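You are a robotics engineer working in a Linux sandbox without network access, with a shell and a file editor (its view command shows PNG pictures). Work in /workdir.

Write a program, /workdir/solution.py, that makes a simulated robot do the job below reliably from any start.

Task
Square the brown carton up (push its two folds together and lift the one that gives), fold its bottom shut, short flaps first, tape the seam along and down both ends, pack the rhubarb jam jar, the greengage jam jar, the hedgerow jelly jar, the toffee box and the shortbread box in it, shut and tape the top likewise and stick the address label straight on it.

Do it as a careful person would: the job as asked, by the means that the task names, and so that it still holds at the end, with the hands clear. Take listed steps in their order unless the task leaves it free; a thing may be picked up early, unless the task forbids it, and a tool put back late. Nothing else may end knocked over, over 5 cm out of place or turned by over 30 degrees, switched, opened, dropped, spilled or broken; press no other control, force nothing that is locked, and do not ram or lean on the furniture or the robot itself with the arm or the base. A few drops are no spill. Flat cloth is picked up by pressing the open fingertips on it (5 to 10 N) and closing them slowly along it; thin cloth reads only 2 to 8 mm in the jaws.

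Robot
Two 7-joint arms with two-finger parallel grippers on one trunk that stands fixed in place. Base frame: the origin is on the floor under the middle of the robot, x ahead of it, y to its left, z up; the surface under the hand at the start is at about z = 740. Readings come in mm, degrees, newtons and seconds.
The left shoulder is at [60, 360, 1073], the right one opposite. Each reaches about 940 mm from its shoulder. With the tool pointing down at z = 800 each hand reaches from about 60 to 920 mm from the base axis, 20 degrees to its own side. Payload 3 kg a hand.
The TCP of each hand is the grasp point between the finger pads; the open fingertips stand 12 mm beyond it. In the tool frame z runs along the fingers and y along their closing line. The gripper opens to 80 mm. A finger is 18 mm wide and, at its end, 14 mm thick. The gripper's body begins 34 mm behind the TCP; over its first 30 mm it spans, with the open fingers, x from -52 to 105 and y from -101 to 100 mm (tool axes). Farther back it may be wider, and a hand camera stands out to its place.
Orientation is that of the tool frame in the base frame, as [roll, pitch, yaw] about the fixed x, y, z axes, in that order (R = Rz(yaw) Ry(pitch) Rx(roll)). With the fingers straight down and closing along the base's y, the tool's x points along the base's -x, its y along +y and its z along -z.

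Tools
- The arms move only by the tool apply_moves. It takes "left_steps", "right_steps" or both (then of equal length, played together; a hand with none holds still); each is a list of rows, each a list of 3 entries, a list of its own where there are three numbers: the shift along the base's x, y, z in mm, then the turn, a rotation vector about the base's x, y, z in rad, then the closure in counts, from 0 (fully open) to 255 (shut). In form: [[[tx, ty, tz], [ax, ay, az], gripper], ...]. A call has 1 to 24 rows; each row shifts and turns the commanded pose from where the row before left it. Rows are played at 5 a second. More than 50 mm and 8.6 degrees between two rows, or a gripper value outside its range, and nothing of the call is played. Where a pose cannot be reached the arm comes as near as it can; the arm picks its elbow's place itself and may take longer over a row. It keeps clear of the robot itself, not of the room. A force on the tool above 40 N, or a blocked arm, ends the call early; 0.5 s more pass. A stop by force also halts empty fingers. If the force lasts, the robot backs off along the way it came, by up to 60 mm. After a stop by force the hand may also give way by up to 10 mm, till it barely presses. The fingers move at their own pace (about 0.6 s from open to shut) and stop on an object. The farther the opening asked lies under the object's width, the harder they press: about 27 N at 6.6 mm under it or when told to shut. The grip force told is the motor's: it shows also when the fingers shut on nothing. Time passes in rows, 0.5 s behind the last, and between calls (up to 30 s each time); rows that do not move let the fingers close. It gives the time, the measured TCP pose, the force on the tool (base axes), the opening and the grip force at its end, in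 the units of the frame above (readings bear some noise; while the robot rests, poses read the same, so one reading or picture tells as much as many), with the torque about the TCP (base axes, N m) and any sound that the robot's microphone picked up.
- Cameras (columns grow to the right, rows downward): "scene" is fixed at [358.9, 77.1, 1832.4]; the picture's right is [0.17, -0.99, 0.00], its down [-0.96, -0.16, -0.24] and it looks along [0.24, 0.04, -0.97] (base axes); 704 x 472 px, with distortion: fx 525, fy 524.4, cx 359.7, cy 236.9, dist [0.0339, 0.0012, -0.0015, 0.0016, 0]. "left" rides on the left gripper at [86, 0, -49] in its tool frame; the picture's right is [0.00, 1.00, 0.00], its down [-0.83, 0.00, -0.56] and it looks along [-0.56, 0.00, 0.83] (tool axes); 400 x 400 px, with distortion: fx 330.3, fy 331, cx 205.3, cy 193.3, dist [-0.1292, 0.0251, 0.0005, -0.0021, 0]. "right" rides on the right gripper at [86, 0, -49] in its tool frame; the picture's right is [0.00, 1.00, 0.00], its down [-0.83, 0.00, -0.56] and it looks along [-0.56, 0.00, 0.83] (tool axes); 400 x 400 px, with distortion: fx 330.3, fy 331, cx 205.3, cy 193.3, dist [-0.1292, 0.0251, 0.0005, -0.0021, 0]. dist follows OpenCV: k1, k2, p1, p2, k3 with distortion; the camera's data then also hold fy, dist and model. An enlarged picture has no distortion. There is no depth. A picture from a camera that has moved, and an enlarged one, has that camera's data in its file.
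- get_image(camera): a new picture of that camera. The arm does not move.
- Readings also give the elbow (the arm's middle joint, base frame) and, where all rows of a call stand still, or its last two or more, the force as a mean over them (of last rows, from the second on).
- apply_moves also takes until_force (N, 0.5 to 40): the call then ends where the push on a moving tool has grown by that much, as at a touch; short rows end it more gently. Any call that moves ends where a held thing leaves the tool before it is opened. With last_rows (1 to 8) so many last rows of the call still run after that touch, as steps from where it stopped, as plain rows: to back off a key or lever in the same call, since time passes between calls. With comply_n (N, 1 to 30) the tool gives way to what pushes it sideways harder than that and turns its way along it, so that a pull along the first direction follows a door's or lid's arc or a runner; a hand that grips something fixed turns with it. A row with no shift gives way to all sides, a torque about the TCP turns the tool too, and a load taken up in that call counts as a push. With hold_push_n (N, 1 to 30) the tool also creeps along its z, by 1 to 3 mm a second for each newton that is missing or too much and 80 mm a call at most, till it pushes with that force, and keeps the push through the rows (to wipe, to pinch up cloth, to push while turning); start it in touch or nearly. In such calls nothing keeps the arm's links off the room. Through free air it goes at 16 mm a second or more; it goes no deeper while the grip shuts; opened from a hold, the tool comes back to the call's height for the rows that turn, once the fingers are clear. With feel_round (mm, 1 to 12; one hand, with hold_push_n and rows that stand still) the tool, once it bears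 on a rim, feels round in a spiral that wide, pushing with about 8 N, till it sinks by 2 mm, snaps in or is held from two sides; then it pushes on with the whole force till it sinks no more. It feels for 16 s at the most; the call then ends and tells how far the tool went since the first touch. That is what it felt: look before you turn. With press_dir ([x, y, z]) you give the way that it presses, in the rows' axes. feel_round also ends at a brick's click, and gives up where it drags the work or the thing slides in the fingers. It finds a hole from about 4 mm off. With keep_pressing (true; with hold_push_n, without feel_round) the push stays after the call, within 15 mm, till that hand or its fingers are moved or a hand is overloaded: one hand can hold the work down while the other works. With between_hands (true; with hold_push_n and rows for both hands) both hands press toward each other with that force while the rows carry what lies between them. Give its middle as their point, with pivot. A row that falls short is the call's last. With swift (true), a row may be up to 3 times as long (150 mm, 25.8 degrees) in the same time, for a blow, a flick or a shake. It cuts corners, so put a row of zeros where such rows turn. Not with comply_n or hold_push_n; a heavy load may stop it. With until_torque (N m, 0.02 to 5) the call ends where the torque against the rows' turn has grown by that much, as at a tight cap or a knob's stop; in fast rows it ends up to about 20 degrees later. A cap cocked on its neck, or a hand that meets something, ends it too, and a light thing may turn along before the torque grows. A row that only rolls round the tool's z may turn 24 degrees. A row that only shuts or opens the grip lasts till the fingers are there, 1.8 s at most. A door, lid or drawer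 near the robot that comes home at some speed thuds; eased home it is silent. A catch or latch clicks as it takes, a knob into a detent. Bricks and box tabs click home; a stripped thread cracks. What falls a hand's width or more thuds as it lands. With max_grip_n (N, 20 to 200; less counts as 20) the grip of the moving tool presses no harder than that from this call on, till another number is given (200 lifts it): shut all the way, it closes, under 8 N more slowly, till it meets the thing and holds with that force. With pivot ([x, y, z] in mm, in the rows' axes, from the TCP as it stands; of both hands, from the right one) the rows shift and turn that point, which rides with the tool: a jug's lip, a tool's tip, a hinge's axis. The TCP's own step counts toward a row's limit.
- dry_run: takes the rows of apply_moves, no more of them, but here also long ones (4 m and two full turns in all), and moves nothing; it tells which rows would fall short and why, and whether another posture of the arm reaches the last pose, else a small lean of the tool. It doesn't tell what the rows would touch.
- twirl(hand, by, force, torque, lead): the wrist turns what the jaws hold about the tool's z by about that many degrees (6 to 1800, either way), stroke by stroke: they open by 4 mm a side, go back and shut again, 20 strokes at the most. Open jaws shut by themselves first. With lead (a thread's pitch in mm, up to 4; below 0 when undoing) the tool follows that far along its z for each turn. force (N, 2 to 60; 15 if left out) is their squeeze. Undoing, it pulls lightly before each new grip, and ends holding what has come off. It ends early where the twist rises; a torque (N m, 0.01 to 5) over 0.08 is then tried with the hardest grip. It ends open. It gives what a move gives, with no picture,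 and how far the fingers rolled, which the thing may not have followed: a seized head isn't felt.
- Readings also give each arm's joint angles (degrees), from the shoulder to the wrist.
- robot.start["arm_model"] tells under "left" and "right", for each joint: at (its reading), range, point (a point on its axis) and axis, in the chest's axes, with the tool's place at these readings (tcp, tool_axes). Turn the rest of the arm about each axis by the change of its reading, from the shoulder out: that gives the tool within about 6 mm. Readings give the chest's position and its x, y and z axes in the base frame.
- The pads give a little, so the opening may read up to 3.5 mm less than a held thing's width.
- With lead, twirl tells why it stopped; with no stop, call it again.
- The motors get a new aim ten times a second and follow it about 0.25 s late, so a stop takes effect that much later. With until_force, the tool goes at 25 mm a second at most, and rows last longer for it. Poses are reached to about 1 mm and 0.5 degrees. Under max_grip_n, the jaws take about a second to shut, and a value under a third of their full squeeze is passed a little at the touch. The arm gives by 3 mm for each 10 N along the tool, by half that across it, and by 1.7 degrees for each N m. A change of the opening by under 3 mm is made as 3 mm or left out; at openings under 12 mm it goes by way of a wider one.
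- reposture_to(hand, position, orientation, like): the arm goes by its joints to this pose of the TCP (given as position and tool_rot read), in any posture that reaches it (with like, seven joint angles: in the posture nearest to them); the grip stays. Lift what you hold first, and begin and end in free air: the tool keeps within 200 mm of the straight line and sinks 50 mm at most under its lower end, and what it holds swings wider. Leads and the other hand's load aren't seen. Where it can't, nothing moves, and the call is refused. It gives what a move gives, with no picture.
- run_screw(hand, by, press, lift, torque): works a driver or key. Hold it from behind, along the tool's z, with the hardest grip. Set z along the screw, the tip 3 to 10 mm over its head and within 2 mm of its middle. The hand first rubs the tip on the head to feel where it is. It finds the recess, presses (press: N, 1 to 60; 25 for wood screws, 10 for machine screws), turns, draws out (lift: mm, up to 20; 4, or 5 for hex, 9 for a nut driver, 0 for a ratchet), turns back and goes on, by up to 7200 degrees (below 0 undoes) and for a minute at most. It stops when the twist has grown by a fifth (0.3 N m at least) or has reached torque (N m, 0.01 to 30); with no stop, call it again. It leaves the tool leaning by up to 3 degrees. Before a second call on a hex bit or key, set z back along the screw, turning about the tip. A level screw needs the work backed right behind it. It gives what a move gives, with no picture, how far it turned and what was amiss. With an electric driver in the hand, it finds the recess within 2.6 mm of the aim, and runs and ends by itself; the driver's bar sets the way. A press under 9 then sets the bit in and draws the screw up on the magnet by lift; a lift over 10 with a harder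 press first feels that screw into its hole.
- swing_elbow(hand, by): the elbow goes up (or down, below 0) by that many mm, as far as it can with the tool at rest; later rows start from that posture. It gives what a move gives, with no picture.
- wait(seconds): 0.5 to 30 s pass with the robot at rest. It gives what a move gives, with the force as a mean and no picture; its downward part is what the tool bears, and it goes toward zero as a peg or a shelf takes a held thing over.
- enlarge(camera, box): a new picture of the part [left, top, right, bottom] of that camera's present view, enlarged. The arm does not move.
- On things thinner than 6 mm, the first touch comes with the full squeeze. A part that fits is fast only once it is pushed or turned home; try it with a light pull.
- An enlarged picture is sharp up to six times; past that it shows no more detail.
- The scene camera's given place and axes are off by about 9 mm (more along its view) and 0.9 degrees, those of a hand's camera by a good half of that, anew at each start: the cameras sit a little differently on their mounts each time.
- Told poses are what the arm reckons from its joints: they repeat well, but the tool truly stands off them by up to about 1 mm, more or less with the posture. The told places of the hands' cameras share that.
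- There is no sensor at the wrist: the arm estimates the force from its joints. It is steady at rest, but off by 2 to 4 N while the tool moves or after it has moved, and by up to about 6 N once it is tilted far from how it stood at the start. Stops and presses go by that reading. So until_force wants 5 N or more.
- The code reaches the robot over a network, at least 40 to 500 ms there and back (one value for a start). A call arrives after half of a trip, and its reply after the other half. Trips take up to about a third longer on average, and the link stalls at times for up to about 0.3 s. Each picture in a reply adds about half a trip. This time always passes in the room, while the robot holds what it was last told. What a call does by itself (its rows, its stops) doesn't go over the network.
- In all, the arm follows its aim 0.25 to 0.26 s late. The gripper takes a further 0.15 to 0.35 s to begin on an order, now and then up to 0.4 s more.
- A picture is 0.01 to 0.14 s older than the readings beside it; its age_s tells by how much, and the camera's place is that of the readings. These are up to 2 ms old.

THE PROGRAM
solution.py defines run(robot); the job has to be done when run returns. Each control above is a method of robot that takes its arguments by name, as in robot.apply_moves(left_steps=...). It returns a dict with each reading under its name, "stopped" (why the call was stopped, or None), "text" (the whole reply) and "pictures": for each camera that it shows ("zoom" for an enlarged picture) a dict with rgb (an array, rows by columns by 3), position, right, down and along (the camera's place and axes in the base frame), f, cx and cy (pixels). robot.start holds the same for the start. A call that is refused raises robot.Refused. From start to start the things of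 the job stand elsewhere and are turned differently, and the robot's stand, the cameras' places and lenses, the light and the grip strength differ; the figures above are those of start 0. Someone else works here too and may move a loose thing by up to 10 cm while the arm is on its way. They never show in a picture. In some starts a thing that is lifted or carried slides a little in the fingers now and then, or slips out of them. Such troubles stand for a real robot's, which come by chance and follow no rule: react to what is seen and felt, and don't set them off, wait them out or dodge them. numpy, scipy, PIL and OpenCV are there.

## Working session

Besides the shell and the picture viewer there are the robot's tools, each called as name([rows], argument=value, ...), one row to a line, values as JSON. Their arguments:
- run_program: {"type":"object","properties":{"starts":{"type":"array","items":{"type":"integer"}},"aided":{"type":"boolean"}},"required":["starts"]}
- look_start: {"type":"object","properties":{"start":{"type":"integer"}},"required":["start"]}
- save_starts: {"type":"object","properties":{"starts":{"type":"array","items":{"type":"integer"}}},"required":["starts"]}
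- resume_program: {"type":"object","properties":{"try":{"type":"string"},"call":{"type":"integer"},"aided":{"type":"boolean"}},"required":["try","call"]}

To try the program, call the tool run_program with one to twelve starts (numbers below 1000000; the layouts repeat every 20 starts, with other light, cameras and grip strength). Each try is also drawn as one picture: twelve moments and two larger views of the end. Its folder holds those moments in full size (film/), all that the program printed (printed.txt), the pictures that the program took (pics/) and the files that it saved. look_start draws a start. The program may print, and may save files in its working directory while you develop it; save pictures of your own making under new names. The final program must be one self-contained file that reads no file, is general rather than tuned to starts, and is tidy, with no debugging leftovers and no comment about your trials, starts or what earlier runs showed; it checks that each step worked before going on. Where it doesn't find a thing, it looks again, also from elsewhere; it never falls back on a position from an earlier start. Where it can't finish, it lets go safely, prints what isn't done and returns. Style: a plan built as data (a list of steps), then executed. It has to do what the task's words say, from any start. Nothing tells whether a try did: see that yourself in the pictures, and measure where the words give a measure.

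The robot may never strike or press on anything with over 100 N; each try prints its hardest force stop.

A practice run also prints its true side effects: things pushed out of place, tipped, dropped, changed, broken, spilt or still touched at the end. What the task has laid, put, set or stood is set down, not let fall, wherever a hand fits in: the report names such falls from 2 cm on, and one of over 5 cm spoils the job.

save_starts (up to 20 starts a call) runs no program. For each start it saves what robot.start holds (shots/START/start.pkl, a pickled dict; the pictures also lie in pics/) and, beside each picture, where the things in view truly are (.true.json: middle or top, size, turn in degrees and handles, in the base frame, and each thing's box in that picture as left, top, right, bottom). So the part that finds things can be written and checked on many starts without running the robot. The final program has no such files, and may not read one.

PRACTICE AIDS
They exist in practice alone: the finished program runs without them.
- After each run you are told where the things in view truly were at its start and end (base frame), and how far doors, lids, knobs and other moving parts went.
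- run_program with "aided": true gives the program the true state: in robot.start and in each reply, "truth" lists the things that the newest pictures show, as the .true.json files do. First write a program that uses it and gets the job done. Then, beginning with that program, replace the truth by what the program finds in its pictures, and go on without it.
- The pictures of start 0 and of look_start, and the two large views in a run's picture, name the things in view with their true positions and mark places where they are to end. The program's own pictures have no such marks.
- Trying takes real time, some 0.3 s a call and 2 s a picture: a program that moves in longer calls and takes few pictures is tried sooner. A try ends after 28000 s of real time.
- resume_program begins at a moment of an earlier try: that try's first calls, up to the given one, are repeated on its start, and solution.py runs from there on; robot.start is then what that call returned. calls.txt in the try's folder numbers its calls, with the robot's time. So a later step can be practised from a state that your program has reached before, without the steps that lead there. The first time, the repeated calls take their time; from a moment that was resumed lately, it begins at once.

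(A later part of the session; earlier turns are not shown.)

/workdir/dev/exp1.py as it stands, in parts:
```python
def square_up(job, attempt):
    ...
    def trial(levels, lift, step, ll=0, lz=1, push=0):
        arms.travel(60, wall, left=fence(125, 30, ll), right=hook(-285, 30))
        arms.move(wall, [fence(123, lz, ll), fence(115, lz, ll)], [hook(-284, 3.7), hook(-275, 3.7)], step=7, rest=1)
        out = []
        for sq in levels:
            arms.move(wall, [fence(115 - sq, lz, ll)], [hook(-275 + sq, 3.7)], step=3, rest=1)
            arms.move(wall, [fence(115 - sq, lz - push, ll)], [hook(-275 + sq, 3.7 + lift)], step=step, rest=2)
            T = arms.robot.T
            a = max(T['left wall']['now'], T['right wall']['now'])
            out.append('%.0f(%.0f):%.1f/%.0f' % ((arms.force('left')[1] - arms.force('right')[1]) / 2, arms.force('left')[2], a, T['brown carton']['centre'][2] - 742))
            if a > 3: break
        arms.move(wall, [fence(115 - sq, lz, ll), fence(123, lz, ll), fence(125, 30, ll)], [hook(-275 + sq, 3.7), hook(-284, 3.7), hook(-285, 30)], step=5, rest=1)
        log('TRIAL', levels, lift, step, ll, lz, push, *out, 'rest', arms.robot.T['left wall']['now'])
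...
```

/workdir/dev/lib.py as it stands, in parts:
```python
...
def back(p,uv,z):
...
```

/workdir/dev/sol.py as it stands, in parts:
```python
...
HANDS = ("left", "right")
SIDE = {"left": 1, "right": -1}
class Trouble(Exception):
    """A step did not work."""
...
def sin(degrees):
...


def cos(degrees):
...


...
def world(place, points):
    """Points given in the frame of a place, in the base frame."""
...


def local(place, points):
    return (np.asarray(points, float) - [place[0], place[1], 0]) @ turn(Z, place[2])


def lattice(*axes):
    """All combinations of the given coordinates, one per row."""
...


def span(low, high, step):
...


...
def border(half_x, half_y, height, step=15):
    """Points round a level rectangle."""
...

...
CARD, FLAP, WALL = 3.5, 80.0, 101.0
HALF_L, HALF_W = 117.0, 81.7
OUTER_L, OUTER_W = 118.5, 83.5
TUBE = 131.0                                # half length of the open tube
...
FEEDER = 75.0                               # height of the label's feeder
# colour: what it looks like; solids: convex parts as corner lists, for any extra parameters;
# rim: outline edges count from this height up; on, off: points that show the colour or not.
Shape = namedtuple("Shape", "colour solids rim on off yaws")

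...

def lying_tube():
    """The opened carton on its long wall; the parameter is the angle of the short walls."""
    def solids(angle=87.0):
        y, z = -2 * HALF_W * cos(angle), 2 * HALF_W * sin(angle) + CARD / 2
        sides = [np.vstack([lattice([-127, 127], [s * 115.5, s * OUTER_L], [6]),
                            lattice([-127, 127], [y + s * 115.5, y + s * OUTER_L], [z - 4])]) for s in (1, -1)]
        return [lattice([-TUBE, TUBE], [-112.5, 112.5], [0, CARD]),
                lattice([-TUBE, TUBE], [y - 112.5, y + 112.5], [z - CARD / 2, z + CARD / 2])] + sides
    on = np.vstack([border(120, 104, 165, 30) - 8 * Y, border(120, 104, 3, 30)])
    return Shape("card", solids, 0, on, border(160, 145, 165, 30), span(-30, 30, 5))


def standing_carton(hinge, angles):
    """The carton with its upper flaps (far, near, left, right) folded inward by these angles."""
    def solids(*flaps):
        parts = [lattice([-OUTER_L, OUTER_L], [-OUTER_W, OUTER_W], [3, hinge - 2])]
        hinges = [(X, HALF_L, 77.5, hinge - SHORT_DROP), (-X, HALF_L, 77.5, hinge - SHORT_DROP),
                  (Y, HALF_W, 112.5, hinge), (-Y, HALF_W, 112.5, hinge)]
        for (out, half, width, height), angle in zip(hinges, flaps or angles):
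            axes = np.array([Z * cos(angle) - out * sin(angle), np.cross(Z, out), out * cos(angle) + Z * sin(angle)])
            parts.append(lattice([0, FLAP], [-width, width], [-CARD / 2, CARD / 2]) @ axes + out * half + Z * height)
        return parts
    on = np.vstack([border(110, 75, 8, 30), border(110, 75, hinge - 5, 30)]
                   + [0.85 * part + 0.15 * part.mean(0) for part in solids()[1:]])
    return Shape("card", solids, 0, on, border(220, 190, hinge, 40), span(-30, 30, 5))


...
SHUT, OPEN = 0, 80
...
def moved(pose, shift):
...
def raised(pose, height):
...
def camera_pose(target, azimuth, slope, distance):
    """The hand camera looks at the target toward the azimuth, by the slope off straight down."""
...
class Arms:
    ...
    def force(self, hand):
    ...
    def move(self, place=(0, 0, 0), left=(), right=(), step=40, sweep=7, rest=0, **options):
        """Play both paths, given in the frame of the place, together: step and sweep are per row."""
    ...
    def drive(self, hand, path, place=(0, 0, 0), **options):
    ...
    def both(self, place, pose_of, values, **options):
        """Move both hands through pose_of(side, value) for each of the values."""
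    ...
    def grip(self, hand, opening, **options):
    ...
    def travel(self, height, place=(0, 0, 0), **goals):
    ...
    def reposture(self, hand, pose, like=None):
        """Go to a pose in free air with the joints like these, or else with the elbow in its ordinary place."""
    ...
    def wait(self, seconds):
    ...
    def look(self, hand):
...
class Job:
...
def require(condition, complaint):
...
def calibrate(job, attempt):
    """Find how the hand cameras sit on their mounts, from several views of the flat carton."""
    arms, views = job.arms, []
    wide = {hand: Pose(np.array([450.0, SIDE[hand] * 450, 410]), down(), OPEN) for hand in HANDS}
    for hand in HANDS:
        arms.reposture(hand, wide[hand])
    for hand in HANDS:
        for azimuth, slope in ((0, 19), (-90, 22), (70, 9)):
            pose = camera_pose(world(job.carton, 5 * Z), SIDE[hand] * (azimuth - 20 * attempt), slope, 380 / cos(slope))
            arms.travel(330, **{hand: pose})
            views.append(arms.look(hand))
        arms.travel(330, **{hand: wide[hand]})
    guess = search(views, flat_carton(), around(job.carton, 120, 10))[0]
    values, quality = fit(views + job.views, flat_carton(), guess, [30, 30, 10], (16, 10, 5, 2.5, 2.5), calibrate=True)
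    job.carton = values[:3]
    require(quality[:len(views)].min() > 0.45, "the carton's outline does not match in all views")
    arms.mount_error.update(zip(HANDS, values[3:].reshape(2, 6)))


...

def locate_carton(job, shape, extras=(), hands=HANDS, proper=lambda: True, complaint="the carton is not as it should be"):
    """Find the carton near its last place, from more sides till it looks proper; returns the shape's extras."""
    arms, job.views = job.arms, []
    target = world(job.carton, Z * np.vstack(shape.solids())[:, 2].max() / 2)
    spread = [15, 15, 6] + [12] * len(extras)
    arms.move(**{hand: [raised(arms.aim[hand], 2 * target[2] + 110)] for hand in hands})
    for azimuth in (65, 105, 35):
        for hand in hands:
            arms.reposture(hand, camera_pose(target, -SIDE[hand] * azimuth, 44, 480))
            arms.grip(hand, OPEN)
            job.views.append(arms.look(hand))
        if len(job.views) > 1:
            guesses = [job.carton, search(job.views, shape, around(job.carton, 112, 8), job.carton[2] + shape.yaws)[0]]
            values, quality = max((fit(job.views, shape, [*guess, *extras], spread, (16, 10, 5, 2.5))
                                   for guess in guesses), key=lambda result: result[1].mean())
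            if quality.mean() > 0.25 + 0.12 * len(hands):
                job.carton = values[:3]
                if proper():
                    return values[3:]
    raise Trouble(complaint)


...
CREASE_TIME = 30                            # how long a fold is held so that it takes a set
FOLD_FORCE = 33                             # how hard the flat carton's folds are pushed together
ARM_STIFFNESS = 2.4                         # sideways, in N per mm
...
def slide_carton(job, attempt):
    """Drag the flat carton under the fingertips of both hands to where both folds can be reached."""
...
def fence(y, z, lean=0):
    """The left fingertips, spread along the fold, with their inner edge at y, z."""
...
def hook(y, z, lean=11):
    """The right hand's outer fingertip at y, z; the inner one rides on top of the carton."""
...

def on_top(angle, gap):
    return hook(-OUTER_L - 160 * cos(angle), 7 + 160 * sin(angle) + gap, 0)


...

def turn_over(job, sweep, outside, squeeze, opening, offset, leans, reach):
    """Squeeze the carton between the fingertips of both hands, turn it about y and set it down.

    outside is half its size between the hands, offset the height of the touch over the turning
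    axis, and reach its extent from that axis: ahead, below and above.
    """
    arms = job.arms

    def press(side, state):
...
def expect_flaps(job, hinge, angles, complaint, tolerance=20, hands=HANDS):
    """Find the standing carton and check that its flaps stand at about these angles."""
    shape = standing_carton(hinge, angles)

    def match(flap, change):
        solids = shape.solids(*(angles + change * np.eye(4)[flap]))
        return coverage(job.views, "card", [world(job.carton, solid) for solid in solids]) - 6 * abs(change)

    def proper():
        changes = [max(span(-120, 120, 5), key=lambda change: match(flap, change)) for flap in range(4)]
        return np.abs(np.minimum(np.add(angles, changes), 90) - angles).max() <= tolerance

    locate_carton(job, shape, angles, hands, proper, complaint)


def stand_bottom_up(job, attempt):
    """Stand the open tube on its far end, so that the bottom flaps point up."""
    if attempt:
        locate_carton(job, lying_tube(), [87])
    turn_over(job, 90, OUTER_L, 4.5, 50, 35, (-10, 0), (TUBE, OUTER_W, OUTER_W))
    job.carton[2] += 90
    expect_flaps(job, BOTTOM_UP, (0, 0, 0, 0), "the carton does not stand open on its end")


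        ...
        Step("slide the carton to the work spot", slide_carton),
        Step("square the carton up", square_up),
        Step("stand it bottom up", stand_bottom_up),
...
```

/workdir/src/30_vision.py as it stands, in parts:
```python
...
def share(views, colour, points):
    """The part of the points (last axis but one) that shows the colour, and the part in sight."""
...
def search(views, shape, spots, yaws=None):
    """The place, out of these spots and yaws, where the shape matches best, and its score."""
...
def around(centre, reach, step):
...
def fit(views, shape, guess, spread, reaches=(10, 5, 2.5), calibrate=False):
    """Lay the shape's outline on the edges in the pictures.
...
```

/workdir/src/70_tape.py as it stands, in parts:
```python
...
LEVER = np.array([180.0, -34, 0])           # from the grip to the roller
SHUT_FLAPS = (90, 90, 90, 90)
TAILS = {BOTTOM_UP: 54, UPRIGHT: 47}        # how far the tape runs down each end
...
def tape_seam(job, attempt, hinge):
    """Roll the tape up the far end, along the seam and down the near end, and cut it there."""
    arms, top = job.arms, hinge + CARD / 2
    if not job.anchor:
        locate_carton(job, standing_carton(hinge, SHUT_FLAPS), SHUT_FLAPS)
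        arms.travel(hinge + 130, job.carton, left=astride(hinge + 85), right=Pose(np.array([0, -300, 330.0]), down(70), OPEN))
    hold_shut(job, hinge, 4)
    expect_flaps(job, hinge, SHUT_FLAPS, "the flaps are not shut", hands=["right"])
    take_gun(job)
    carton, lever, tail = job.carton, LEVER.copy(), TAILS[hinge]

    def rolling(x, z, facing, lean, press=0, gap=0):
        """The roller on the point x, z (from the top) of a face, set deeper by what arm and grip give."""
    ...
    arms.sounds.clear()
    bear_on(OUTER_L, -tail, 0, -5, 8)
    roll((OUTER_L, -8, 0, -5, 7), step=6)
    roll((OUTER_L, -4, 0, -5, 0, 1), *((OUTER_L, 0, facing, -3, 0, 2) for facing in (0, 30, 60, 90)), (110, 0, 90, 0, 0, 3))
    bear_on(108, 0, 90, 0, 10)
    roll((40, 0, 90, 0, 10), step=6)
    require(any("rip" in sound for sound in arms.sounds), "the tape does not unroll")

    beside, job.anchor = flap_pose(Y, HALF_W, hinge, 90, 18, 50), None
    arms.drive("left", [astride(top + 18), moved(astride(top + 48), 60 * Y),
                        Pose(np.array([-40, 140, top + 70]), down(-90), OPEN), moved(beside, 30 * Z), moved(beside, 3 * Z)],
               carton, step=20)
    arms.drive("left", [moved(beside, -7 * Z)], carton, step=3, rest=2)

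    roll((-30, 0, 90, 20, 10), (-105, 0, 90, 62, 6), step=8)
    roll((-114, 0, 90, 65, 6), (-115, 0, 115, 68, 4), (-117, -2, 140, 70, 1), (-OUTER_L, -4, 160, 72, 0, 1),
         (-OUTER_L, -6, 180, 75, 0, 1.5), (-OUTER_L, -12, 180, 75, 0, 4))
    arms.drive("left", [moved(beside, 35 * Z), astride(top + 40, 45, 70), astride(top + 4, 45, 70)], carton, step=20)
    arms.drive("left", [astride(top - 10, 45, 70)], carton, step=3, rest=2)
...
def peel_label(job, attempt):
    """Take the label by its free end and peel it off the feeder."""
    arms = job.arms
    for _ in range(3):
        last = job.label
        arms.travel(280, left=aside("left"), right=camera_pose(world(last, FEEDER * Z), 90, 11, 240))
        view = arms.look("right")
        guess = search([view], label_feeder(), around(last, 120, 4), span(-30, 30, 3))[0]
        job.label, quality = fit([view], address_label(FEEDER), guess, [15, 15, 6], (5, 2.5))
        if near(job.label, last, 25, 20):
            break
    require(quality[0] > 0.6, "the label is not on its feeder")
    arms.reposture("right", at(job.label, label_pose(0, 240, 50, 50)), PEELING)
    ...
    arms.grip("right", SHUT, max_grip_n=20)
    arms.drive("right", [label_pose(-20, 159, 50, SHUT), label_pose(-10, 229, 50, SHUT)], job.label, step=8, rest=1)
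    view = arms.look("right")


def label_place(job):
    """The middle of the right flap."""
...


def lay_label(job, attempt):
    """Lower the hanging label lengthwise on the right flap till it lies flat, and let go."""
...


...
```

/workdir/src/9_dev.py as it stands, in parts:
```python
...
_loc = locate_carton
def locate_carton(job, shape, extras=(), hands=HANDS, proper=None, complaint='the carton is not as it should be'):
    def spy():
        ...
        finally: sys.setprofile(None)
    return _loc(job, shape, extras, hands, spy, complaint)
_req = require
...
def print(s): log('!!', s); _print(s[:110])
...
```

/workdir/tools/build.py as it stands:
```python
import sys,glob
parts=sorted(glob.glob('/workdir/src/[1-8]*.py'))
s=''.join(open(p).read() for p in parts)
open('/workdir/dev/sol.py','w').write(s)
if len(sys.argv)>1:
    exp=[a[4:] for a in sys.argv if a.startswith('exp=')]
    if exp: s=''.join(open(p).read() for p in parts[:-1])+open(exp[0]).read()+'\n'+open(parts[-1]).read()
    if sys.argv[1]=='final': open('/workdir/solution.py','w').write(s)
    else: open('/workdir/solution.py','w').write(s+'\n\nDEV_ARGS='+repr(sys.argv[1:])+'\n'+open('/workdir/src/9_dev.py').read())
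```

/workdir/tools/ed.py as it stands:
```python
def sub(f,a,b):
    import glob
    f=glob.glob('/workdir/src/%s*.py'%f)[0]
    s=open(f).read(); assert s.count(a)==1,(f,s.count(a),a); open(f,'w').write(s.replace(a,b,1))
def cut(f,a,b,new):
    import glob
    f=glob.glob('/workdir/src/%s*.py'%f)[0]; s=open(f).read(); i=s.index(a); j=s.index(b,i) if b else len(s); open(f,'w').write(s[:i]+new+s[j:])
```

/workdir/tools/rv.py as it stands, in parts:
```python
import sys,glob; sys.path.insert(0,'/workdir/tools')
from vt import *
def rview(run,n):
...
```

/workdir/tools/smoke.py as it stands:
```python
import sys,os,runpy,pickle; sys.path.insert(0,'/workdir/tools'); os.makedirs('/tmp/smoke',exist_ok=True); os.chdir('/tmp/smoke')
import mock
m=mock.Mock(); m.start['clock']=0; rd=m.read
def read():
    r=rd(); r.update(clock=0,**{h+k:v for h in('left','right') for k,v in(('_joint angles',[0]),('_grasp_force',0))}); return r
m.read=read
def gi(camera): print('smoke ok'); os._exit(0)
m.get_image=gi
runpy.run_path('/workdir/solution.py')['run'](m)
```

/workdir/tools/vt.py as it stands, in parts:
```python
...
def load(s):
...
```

```bash
cd /workdir; cp -r src /tmp/src_069; python3 - <<'E'
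import sys; sys.path.insert(0,'tools')
from ed import *
sub('20','''# rim: outline edges count from this height up; on, off: points that show the colour or not.
Shape = namedtuple("Shape", "colour solids rim on off yaws")''','''# rim: outline edges count from this height up; on, off: points that show the colour or not;
# yaws: the turns worth trying; extras: what the extra parameters are expected to be.
Shape = namedtuple("Shape", "colour solids rim on off yaws extras", defaults=[()])''')
cut('20','def lying_tube','def standing_carton','''def lying_tube(expected):
    """The opened carton round the middle of its lower wall; the parameter is the angle of the short walls."""
    def upper_wall(angle):
        return np.array([0, -2 * HALF_W * cos(angle), 2 * HALF_W * sin(angle) + CARD / 2])

    def solids(angle):
        top = upper_wall(angle)
        edges = [lattice([-127, 127], [side * 115.5, side * OUTER_L], [0]) for side in (1, -1)]
        wall = lattice([-TUBE, TUBE], [-112.5, 112.5], [-CARD / 2, CARD / 2])
        return [wall + CARD / 2 * Z, wall + top] + [np.vstack([edge + 6 * Z, edge + top - 4 * Z]) for edge in edges]

    top = upper_wall(expected)
    on = np.vstack([border(120, 104, 0, 30) + top, border(120, 104, 3, 30)])
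    return Shape("card", solids, 0, on, border(160, 145 - top[1] / 2, 0, 30) + top * [0, 0.5, 1], span(-30, 30, 5), [expected])


''')
sub('20','zip(hinges, flaps or angles)','zip(hinges, flaps)')
sub('20','for part in solids()[1:]])','for part in solids(*angles)[1:]])')
sub('20','border(220, 190, hinge, 40), span(-30, 30, 5))','border(220, 190, hinge, 40), span(-30, 30, 5), angles)')
cut('50','def locate_carton',None,'''def locate_carton(job, *shapes, hands=HANDS, proper=lambda: True, complaint="the carton is not as it should be"):
    """Find the carton in one of these shapes near its last place, from more sides till it looks proper.

    Returns the extra parameters of the shape that matches best.
    """
    arms, job.views = job.arms, []
    target = world(job.carton, Z * np.vstack(shapes[0].solids(*shapes[0].extras))[:, 2].max() / 2)

    def fits(shape):
        found = search(job.views, shape, around(job.carton, 112, 8), job.carton[2] + shape.yaws)[0]
        spread = [15, 15, 6] + [12] * len(shape.extras)
        return [fit(job.views, shape, [*guess, *shape.extras], spread, (16, 10, 5, 2.5)) for guess in (job.carton, found)]

    arms.move(**{hand: [raised(arms.aim[hand], 2 * target[2] + 110)] for hand in hands})
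    for azimuth in (65, 105, 35):
        for hand in hands:
            arms.reposture(hand, camera_pose(target, -SIDE[hand] * azimuth, 44, 480))
            arms.grip(hand, OPEN)
            job.views.append(arms.look(hand))
        if len(job.views) > 1:
            values, quality = max(itertools.chain(*map(fits, shapes)), key=lambda result: result[1].mean())
            if quality.mean() > 0.25 + 0.12 * len(hands):
                job.carton = values[:3]
                if proper():
                    return values[3:]
    raise Trouble(complaint)


''')
sub('50','quality[:len(views)].min() > 0.45','quality[:len(views)].min() > 0.5')
sub('60','locate_carton(job, shape, angles, hands, proper, complaint)','locate_carton(job, shape, hands=hands, proper=proper, complaint=complaint)')
sub('60','locate_carton(job, lying_tube(), [87])','locate_carton(job, lying_tube(85))')
sub('70','locate_carton(job, standing_carton(hinge, SHUT_FLAPS), SHUT_FLAPS)','locate_carton(job, standing_carton(hinge, SHUT_FLAPS))')
sub('70','''job.label, step=8, rest=1)
    view = arms.look("right")
''','''job.label, step=8, rest=1)
    stuck = world(job.label, lattice(span(0, 45, 15), span(-30, 30, 15), [FEEDER]))
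    require(share([arms.look("right")], "dark", stuck)[0] > 0.4, "the label has stayed on its feeder")
''')
cut('60','def on_top','def turn_over','''def on_folds(side, angle, squeeze):
    """The left hand at the lower left fold, or the right one at the upper right fold, as the walls rise."""
    squeeze -= CARD * sin(angle)
    lean = np.interp(angle, [25, 80], [0, 35])
    if side > 0:
        return fence(115 - squeeze, 1 + 18 * sin(lean), lean)
    return hook(-115 - 160 * cos(angle) + squeeze, 160 * sin(angle) - 1.9)


def break_open(job, wall):
    """Push the flat carton's two folds together and lift the right one as it gives; returns the walls' angle."""
    arms, angles = job.arms, (2, 3, 4, 6, 8, 10, 13, 16, 20, 25, 30, 36)

    def pinch():
        return (arms.force("left")[1] - arms.force("right")[1]) / 2

    def lifting(side, angle):
        return on_folds(side, angle, depth * np.interp(angle, [10, 16, 30], [1, 0.55, 0.22]))

    arms.travel(200, wall, left=fence(127, 100), right=hook(-287, 100))
    arms.move(wall, [fence(123, 30), fence(123, 3.5)], [hook(-284, 30), hook(-284, 6.2)], step=10, until_force=15)
    arms.move(wall, [fence(123, 1), fence(106, 1)], [hook(-284, 3.7), hook(-266, 3.7)], step=5, rest=3)
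    require(pinch() > 10, "the fingers have missed the folds")
    depth = 9 + (FOLD_FORCE - pinch()) / ARM_STIFFNESS
    for _ in range(6):
        arms.both(wall, lifting, (2, 2, *angles), step=10, rest=3)
        if pinch() < 13:
            return angles[-1]
        arms.both(wall, lifting, angles[::-1], step=10)
    raise Trouble("neither fold gives")


def raise_walls(job, wall, angle):
    """With both hands at the folds, bring the short walls up to square and leave the right hand pressing on top."""
    arms = job.arms
    arms.both(wall, lambda side, angle: on_folds(side, angle, 3), np.linspace(angle, 86, 8), step=10)
    clear = moved(on_folds(1, 86, 3), 10 * Z)
    arms.drive("left", [clear], wall, step=5)
    job.carton = np.array([wall[0], job.squaring_spot[1], wall[2]])
    arms.move(job.carton, [clear], [on_folds(-1, 86, 3)], step=8)
    arms.drive("right", [hook(-OUTER_L - 160 * cos(89), 146)], job.carton, step=4)
    arms.drive("left", [fence(135, 30, 35), fence(175, 140, 35), fence(260, 260)], job.carton)


def overbend(job):
    """Drag the upper wall well past square, let the folds set there and bring it back."""
    def on_top(angle, gap):
        return hook(5 - OUTER_L - 160 * cos(angle), 7 + 160 * sin(angle) + gap, 0)

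    arms = job.arms
    arms.drive("right", [on_top(angle, np.interp(angle, [100, 125], [-5, -2])) for angle in span(93, 129, 6)],
               job.carton, step=8, sweep=2)
    arms.wait(CREASE_TIME)
    arms.drive("right", [on_top(angle, -1) for angle in span(129, 80, 7)] + [on_top(80, 15)], job.carton, step=8)


def wall_angle(job):
    """Find the lying carton and tell how far its short walls stand up."""
    return locate_carton(job, *map(lying_tube, (82, 58, 34, 5)))[0]


def square_up(job, attempt):
    """Open the flat or half collapsed carton and set its folds square."""
    arms, angle = job.arms, 0
    if attempt:
        arms.move(**{hand: [moved(arms.aim[hand], 25 * SIDE[hand] * Y)] for hand in HANDS}, step=6)
        angle = wall_angle(job)
    if angle < 18:
        if attempt:
            job.carton = beside(job.carton, -80)
            slide_carton(job, 0)
        wall = beside(job.carton, 80)
        angle = break_open(job, wall)
    else:
        wall = job.carton
        arms.travel(260, wall, **{hand: moved(on_folds(SIDE[hand], angle, -15), 60 * Z) for hand in HANDS})
        arms.both(wall, lambda side, squeeze: on_folds(side, angle, squeeze), [-15], step=8)
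    raise_walls(job, wall, angle)
    overbend(job)
    angle = wall_angle(job)
    require(angle > 76, "the carton does not stay square")
    job.carton = beside(job.carton, -0.7 * HALF_W * cos(angle))


''')
sub('10','''def local(place''','''def beside(place, left):
    """The place that lies this far to the left of a place."""
    return np.array([*world(place, left * Y)[:2], place[2]])


def local(place''')
cut('70','def label_place','def lay_label','')
s=open('src/70_tape.py').read()
s=s.replace('label_place(job)','beside(job.carton, LABEL_OFFSET)').replace('''SHUT_FLAPS = (90''','''LABEL_OFFSET = -38                          # the label goes on the middle of the right flap
SHUT_FLAPS = (90''')
s=s.replace("beside, job.anchor = flap_pose","edge, job.anchor = flap_pose").replace("moved(beside,","moved(edge,")
open('src/70_tape.py','w').write(s)
sub('80','square_up),','square_up, 4),')
sub('9_',"def locate_carton(job, shape, extras=(), hands=HANDS, proper=None, complaint='the carton is not as it should be'):","def locate_carton(job, *shapes, hands=HANDS, proper=None, complaint='the carton is not as it should be'):\n    extras = shapes[0].extras")
sub('9_',"_loc(job, shape, extras, hands, spy, complaint)","_loc(job, *shapes, hands=hands, proper=spy, complaint=complaint)")
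E
python3 tools/build.py; grep -n beside src/70_tape.py | cut -c1-150; cat > /tmp/t1.py <<'E'
import sys; sys.path.insert(0,'/workdir/tools')
from rv import *
def views(run,step):
    out=[]
    for f in sorted(glob.glob(f'/workdir/runs/{run}/views/*.pkl')):
        r=pickle.load(open(f,'rb'))
        if r[7]==step: out.append(rview(run,int(f[-7:-4])))
    return out
def test(vs,carton):
    t=time.time()
    for a in (82,58,34,5):
        sh=lying_tube(a); found=search(vs,sh,around(carton,112,8),carton[2]+sh.yaws)[0]
        print(a,[(v,(q*100).round()) for v,q in [fit(vs,sh,[*g,a],[15,15,6,12],(16,10,5,2.5)) for g in (carton,found)]])
    print(time.time()-t)
vs=views('069_start53',6); print(vs[0][1]['brown carton']['centre']); test([v for v,_ in vs[:2]],np.array([500,4,0.]))
vs=views('069_start42',6); print(vs[0][1]['brown carton']['centre']); test([v for v,_ in vs[:2]],np.array([575,-34,0.]))
vs=views('069_start42',5); print(vs[-1][1]['brown carton']['centre']); test([v for v,_ in vs[-2:]],np.array([575,-34,0.]))
for run in ('069_start42','069_start57'):
    vs=views(run,26); lab=pickle.load(open(f'/workdir/runs/{run}/state27.pkl','rb'))[1]['label']
    print([share([v],"dark",world(lab, lattice(span(0, 45, 15), span(-30, 30, 15), [FEEDER]))) for v,_ in vs])
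E
python3 /tmp/t1.py
```

```text
204:    arms, flap, top = job.arms, beside(job.carton, LABEL_OFFSET), UPRIGHT + CARD / 2
217:    arms, flap = job.arms, beside(job.carton, LABEL_OFFSET)
227:    arms, aimed, top = job.arms, beside(job.carton, LABEL_OFFSET), UPRIGHT + CARD / 2
[501.0, 89.0, 742.0]
82 [(array([499.4,  -4.3,  -0.5,  83.9]), array([22., 30.])), (array([500.2,  85. ,  -0.6,  77. ]), array([52., 14.]))]
58 [(array([499.5,  -7.9,  -0.7,  62.9]), array([25., 41.])), (array([500. ,  52.2,  -0.4,  49. ]), array([28., 73.]))]
34 [(array([500.1,  15.5,  -0.3,  34.3]), array([30., 39.])), (array([500. ,  92.7,  -0.2,  34.7]), array([76., 81.]))]
5 [(array([500.7,  33.1,   0. ,  10.6]), array([48., 24.])), (array([500.1,  92.7,  -0.2,  34.7]), array([75., 81.]))]
1.2606441974639893
[576.0, -31.0, 742.0]
82 [(array([574.6, -31.1,   0.2,  80.6]), array([77., 90.])), (array([574.6, -31.1,   0.2,  80.5]), array([76., 90.]))]
58 [(array([574.6, -31.1,   0.2,  80.6]), array([76., 90.])), (array([574.6, -31.1,   0.2,  80.6]), array([76., 89.]))]
34 [(array([574.7, -31.4,   0.3,  36.3]), array([52., 23.])), (array([573.9,  65.7,  -0. ,  34.3]), array([15., 43.]))]
5 [(array([574.4, -31.5,   0.2,  18.2]), array([38., 27.])), (array([574.4, -31.5,   0.2,  18.7]), array([39., 28.]))]
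1.2701489925384521
[575.0, 48.0, 742.0]
82 [(array([574.1, -50.9,  -0.5,  95.4]), array([12., 15.])), (array([ 574.6, -104.5,    0.3,   48.7]), array([12., 27.]))]
58 [(array([573.6, -58.9,  -0.6,  57.8]), array([13., 45.])), (array([573.7, -58.9,  -0.6,  57.8]), array([13., 43.]))]
34 [(array([574.1, -79. ,  -0.1,  18.9]), array([21., 45.])), (array([574.1,  42.3,  -0. ,  15.3]), array([44., 62.]))]
5 [(array([575.1, -37. ,  -0.2,   3.1]), array([30., 51.])), (array([574.3,  53.8,  -0.2,   3.8]), array([76., 62.]))]
1.3530755043029785
[(np.float64(0.0), np.float64(1.0)), (np.float64(1.0), np.float64(1.0))]
[(np.float64(0.0), np.float64(1.0)), (np.float64(1.0), np.float64(1.0))]
```

```bash
cd /workdir; cat > dev/exp_collapse.py <<'E'
_overbend = overbend
_N = [0]
def overbend(job):
    _N[0] += 1
    if _N[0] == 1:
        job.arms.drive("right", [moved(job.arms.aim["right"], 60*Z)], step=8); return
    _overbend(job)
E
python3 tools/build.py tries=3 exp=dev/exp_collapse.py; timeout 500 python3 -u tools/smoke.py 2>&1 | tail -15
```

```text
smoke ok
```

run_program(starts=[53,49], aided=true)

```text
start 53: the program ran to its end; ended at 1345 s after 511 calls; force stops 0; side effects: none; picture: runs/070_start53/film.png
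truly, at the start (base frame, mm): brown carton middle [391.0, 18.0, 742.0], turned -90.0 degrees; rhubarb jam jar middle [357.0, 185.0, 771.0], turned 106.0 degrees; brown carton inside top [346.0, 18.0, 823.0], turned -90.0 degrees; greengage jam jar middle [382.0, 315.0, 771.0], turned 20.0 degrees; hedgerow jelly jar middle [638.0, 301.0, 771.0], turned 8.0 degrees; toffee box middle [664.0, 96.0, 770.0], turned -16.0 degrees; shortbread box middle [456.0, 249.0, 767.0], turned 98.0 degrees; address label middle [519.0, -527.0, 815.0], turned -91.0 degrees; brown carton back top flap middle [483.0, -141.0, 751.0], turned to 0.0 degrees (shut 90.0, open 0.0); brown carton back wall middle [392.0, -142.0, 751.0], turned to 178.0 degrees (shut 90.0, open 0.0); brown carton front top flap middle [482.0, 19.0, 742.0], turned to 0.0 degrees (shut 90.0, open 0.0); brown carton left top flap middle [478.0, 54.0, 748.0], turned to 0.0 degrees (shut 90.0, open 0.0); brown carton left wall middle [390.0, 53.0, 748.0], turned to 2.0 degrees (shut 90.0, open 0.0); brown carton back bottom flap middle [300.0, -142.0, 751.0], turned to 0.0 degrees (shut 90.0, open 0.0); brown carton front bottom flap middle [299.0, 18.0, 742.0], turned to 0.0 degrees (shut 90.0, open 0.0); brown carton left bottom flap middle [303.0, 53.0, 748.0], turned to 0.0 degrees (shut 90.0, open 0.0)
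truly, at the end (base frame, mm): brown carton middle [494.0, 192.0, 792.0], turned -1.0 degrees; address label middle [500.0, 72.0, 845.0], turned -90.0 degrees; red tape gun middle [535.0, -343.0, 769.0], turned 1.0 degrees; brown carton front top flap middle [494.0, 151.0, 843.0], turned to 90.2 degrees (shut 90.0, open 0.0); label feeder middle [544.0, -528.0, 777.0], turned -91.0 degrees; brown carton left top flap middle [420.0, 112.0, 839.0], turned to 90.0 degrees (shut 90.0, open 0.0); brown carton right top flap middle [572.0, 108.0, 839.0], turned to 90.0 degrees (shut 90.0, open 0.0); brown carton back top flap middle [498.0, 69.0, 843.0], turned to 90.2 degrees (shut 90.0, open 0.0); brown carton left wall middle [379.0, 111.0, 792.0], turned to 88.1 degrees (shut 90.0, open 0.0)
truly, parts that move: brown carton back top flap turns from 90 (shut) to 0 (open) degrees: 0 at the start, -138.5 to 90.3 on the way, 90.2 at the end; brown carton back wall turns from 90 (shut) to 0 (open) degrees: 178 at the start, 50.3 to 178 on the way, 91.9 at the end; brown carton front top flap turns from 90 (shut) to 0 (open) degrees: 0 at the start, -139.4 to 90.3 on the way, 90.2 at the end; brown carton left top flap turns from 90 (shut) to 0 (open) degrees: 0 at the start, -25.2 to 108 on the way, 90 at the end; brown carton left wall turns from 90 (shut) to 0 (open) degrees: 2 at the start, 2 to 129.7 on the way, 88.1 at the end; brown carton back bottom flap turns from 90 (shut) to 0 (open) degrees: 0 at the start, -0.2 to 90.3 on the way, 90 at the end; brown carton front bottom flap turns from 90 (shut) to 0 (open) degrees: 0 at the start, 0 to 90.3 on the way, 90 at the end; brown carton left bottom flap turns from 90 (shut) to 0 (open) degrees: 0 at the start,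 0 to 142.1 on the way, 89.7 at the end
square the carton up: the carton does not stay square
The carton is packed, taped and labelled.

start 49: the program ran to its end; ended at 1289 s after 546 calls; force stops 0; side effects: none; picture: runs/070_start49/film.png
truly, at the start (base frame, mm): brown carton middle [412.0, 74.0, 742.0], turned -88.0 degrees; rhubarb jam jar middle [531.0, 343.0, 771.0], turned -114.0 degrees; brown carton inside top [368.0, 72.0, 823.0], turned -88.0 degrees; greengage jam jar middle [411.0, 378.0, 771.0], turned 88.0 degrees; hedgerow jelly jar middle [639.0, 233.0, 771.0], turned -23.0 degrees; toffee box middle [395.0, 269.0, 770.0], turned 79.0 degrees; shortbread box middle [664.0, 75.0, 767.0], turned 176.0 degrees; address label middle [558.0, -474.0, 815.0], turned -89.0 degrees; brown carton back wall middle [418.0, -86.0, 751.0], turned to 178.0 degrees (shut 90.0, open 0.0); brown carton back bottom flap middle [326.0, -89.0, 751.0], turned to 0.0 degrees (shut 90.0, open 0.0); brown carton back top flap middle [509.0, -83.0, 751.0], turned to 0.0 degrees (shut 90.0, open 0.0); brown carton left top flap middle [498.0, 112.0, 748.0], turned to 0.0 degrees (shut 90.0, open 0.0); brown carton front bottom flap middle [321.0, 71.0, 742.0], turned to 0.0 degrees (shut 90.0, open 0.0); brown carton left wall middle [411.0, 109.0, 748.0], turned to 2.0 degrees (shut 90.0, open 0.0); brown carton front top flap middle [503.0, 77.0, 742.0], turned to 0.0 degrees (shut 90.0, open 0.0); brown carton left bottom flap middle [324.0, 106.0, 748.0], turned to 0.0 degrees (shut 90.0, open 0.0)
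truly, at the end (base frame, mm): brown carton middle [564.0, 181.0, 792.0], turned 5.0 degrees; address label middle [566.0, 63.0, 845.0], turned -85.0 degrees; label feeder middle [584.0, -474.0, 777.0], turned -89.0 degrees; brown carton front top flap middle [568.0, 141.0, 843.0], turned to 90.2 degrees (shut 90.0, open 0.0); red tape gun middle [591.0, -257.0, 769.0], turned -12.0 degrees; brown carton left top flap middle [498.0, 94.0, 839.0], turned to 90.0 degrees (shut 90.0, open 0.0); brown carton left wall middle [457.0, 89.0, 792.0], turned to 88.6 degrees (shut 90.0, open 0.0); brown carton right top flap middle [649.0, 106.0, 839.0], turned to 90.0 degrees (shut 90.0, open 0.0)
truly, parts that move: brown carton back wall turns from 90 (shut) to 0 (open) degrees: 178 at the start, 49.9 to 178 on the way, 91.4 at the end; brown carton back bottom flap turns from 90 (shut) to 0 (open) degrees: 0 at the start, 0 to 90.3 on the way, 90 at the end; brown carton back top flap turns from 90 (shut) to 0 (open) degrees: 0 at the start, -138.6 to 90.3 on the way, 90.3 at the end; brown carton left top flap turns from 90 (shut) to 0 (open) degrees: 0 at the start, -25.8 to 108.3 on the way, 90 at the end; brown carton front bottom flap turns from 90 (shut) to 0 (open) degrees: 0 at the start, 0 to 90.3 on the way, 90 at the end; brown carton left wall turns from 90 (shut) to 0 (open) degrees: 2 at the start, 2 to 130.1 on the way, 88.6 at the end; brown carton front top flap turns from 90 (shut) to 0 (open) degrees: 0 at the start, -138.8 to 90.3 on the way, 90.2 at the end; brown carton left bottom flap turns from 90 (shut) to 0 (open) degrees: 0 at the start, 0 to 143.1 on the way, 89.7 at the end
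square the carton up: the carton does not stay square
tape the top: a hand fell short of its aim
The carton is packed, taped and labelled.
```

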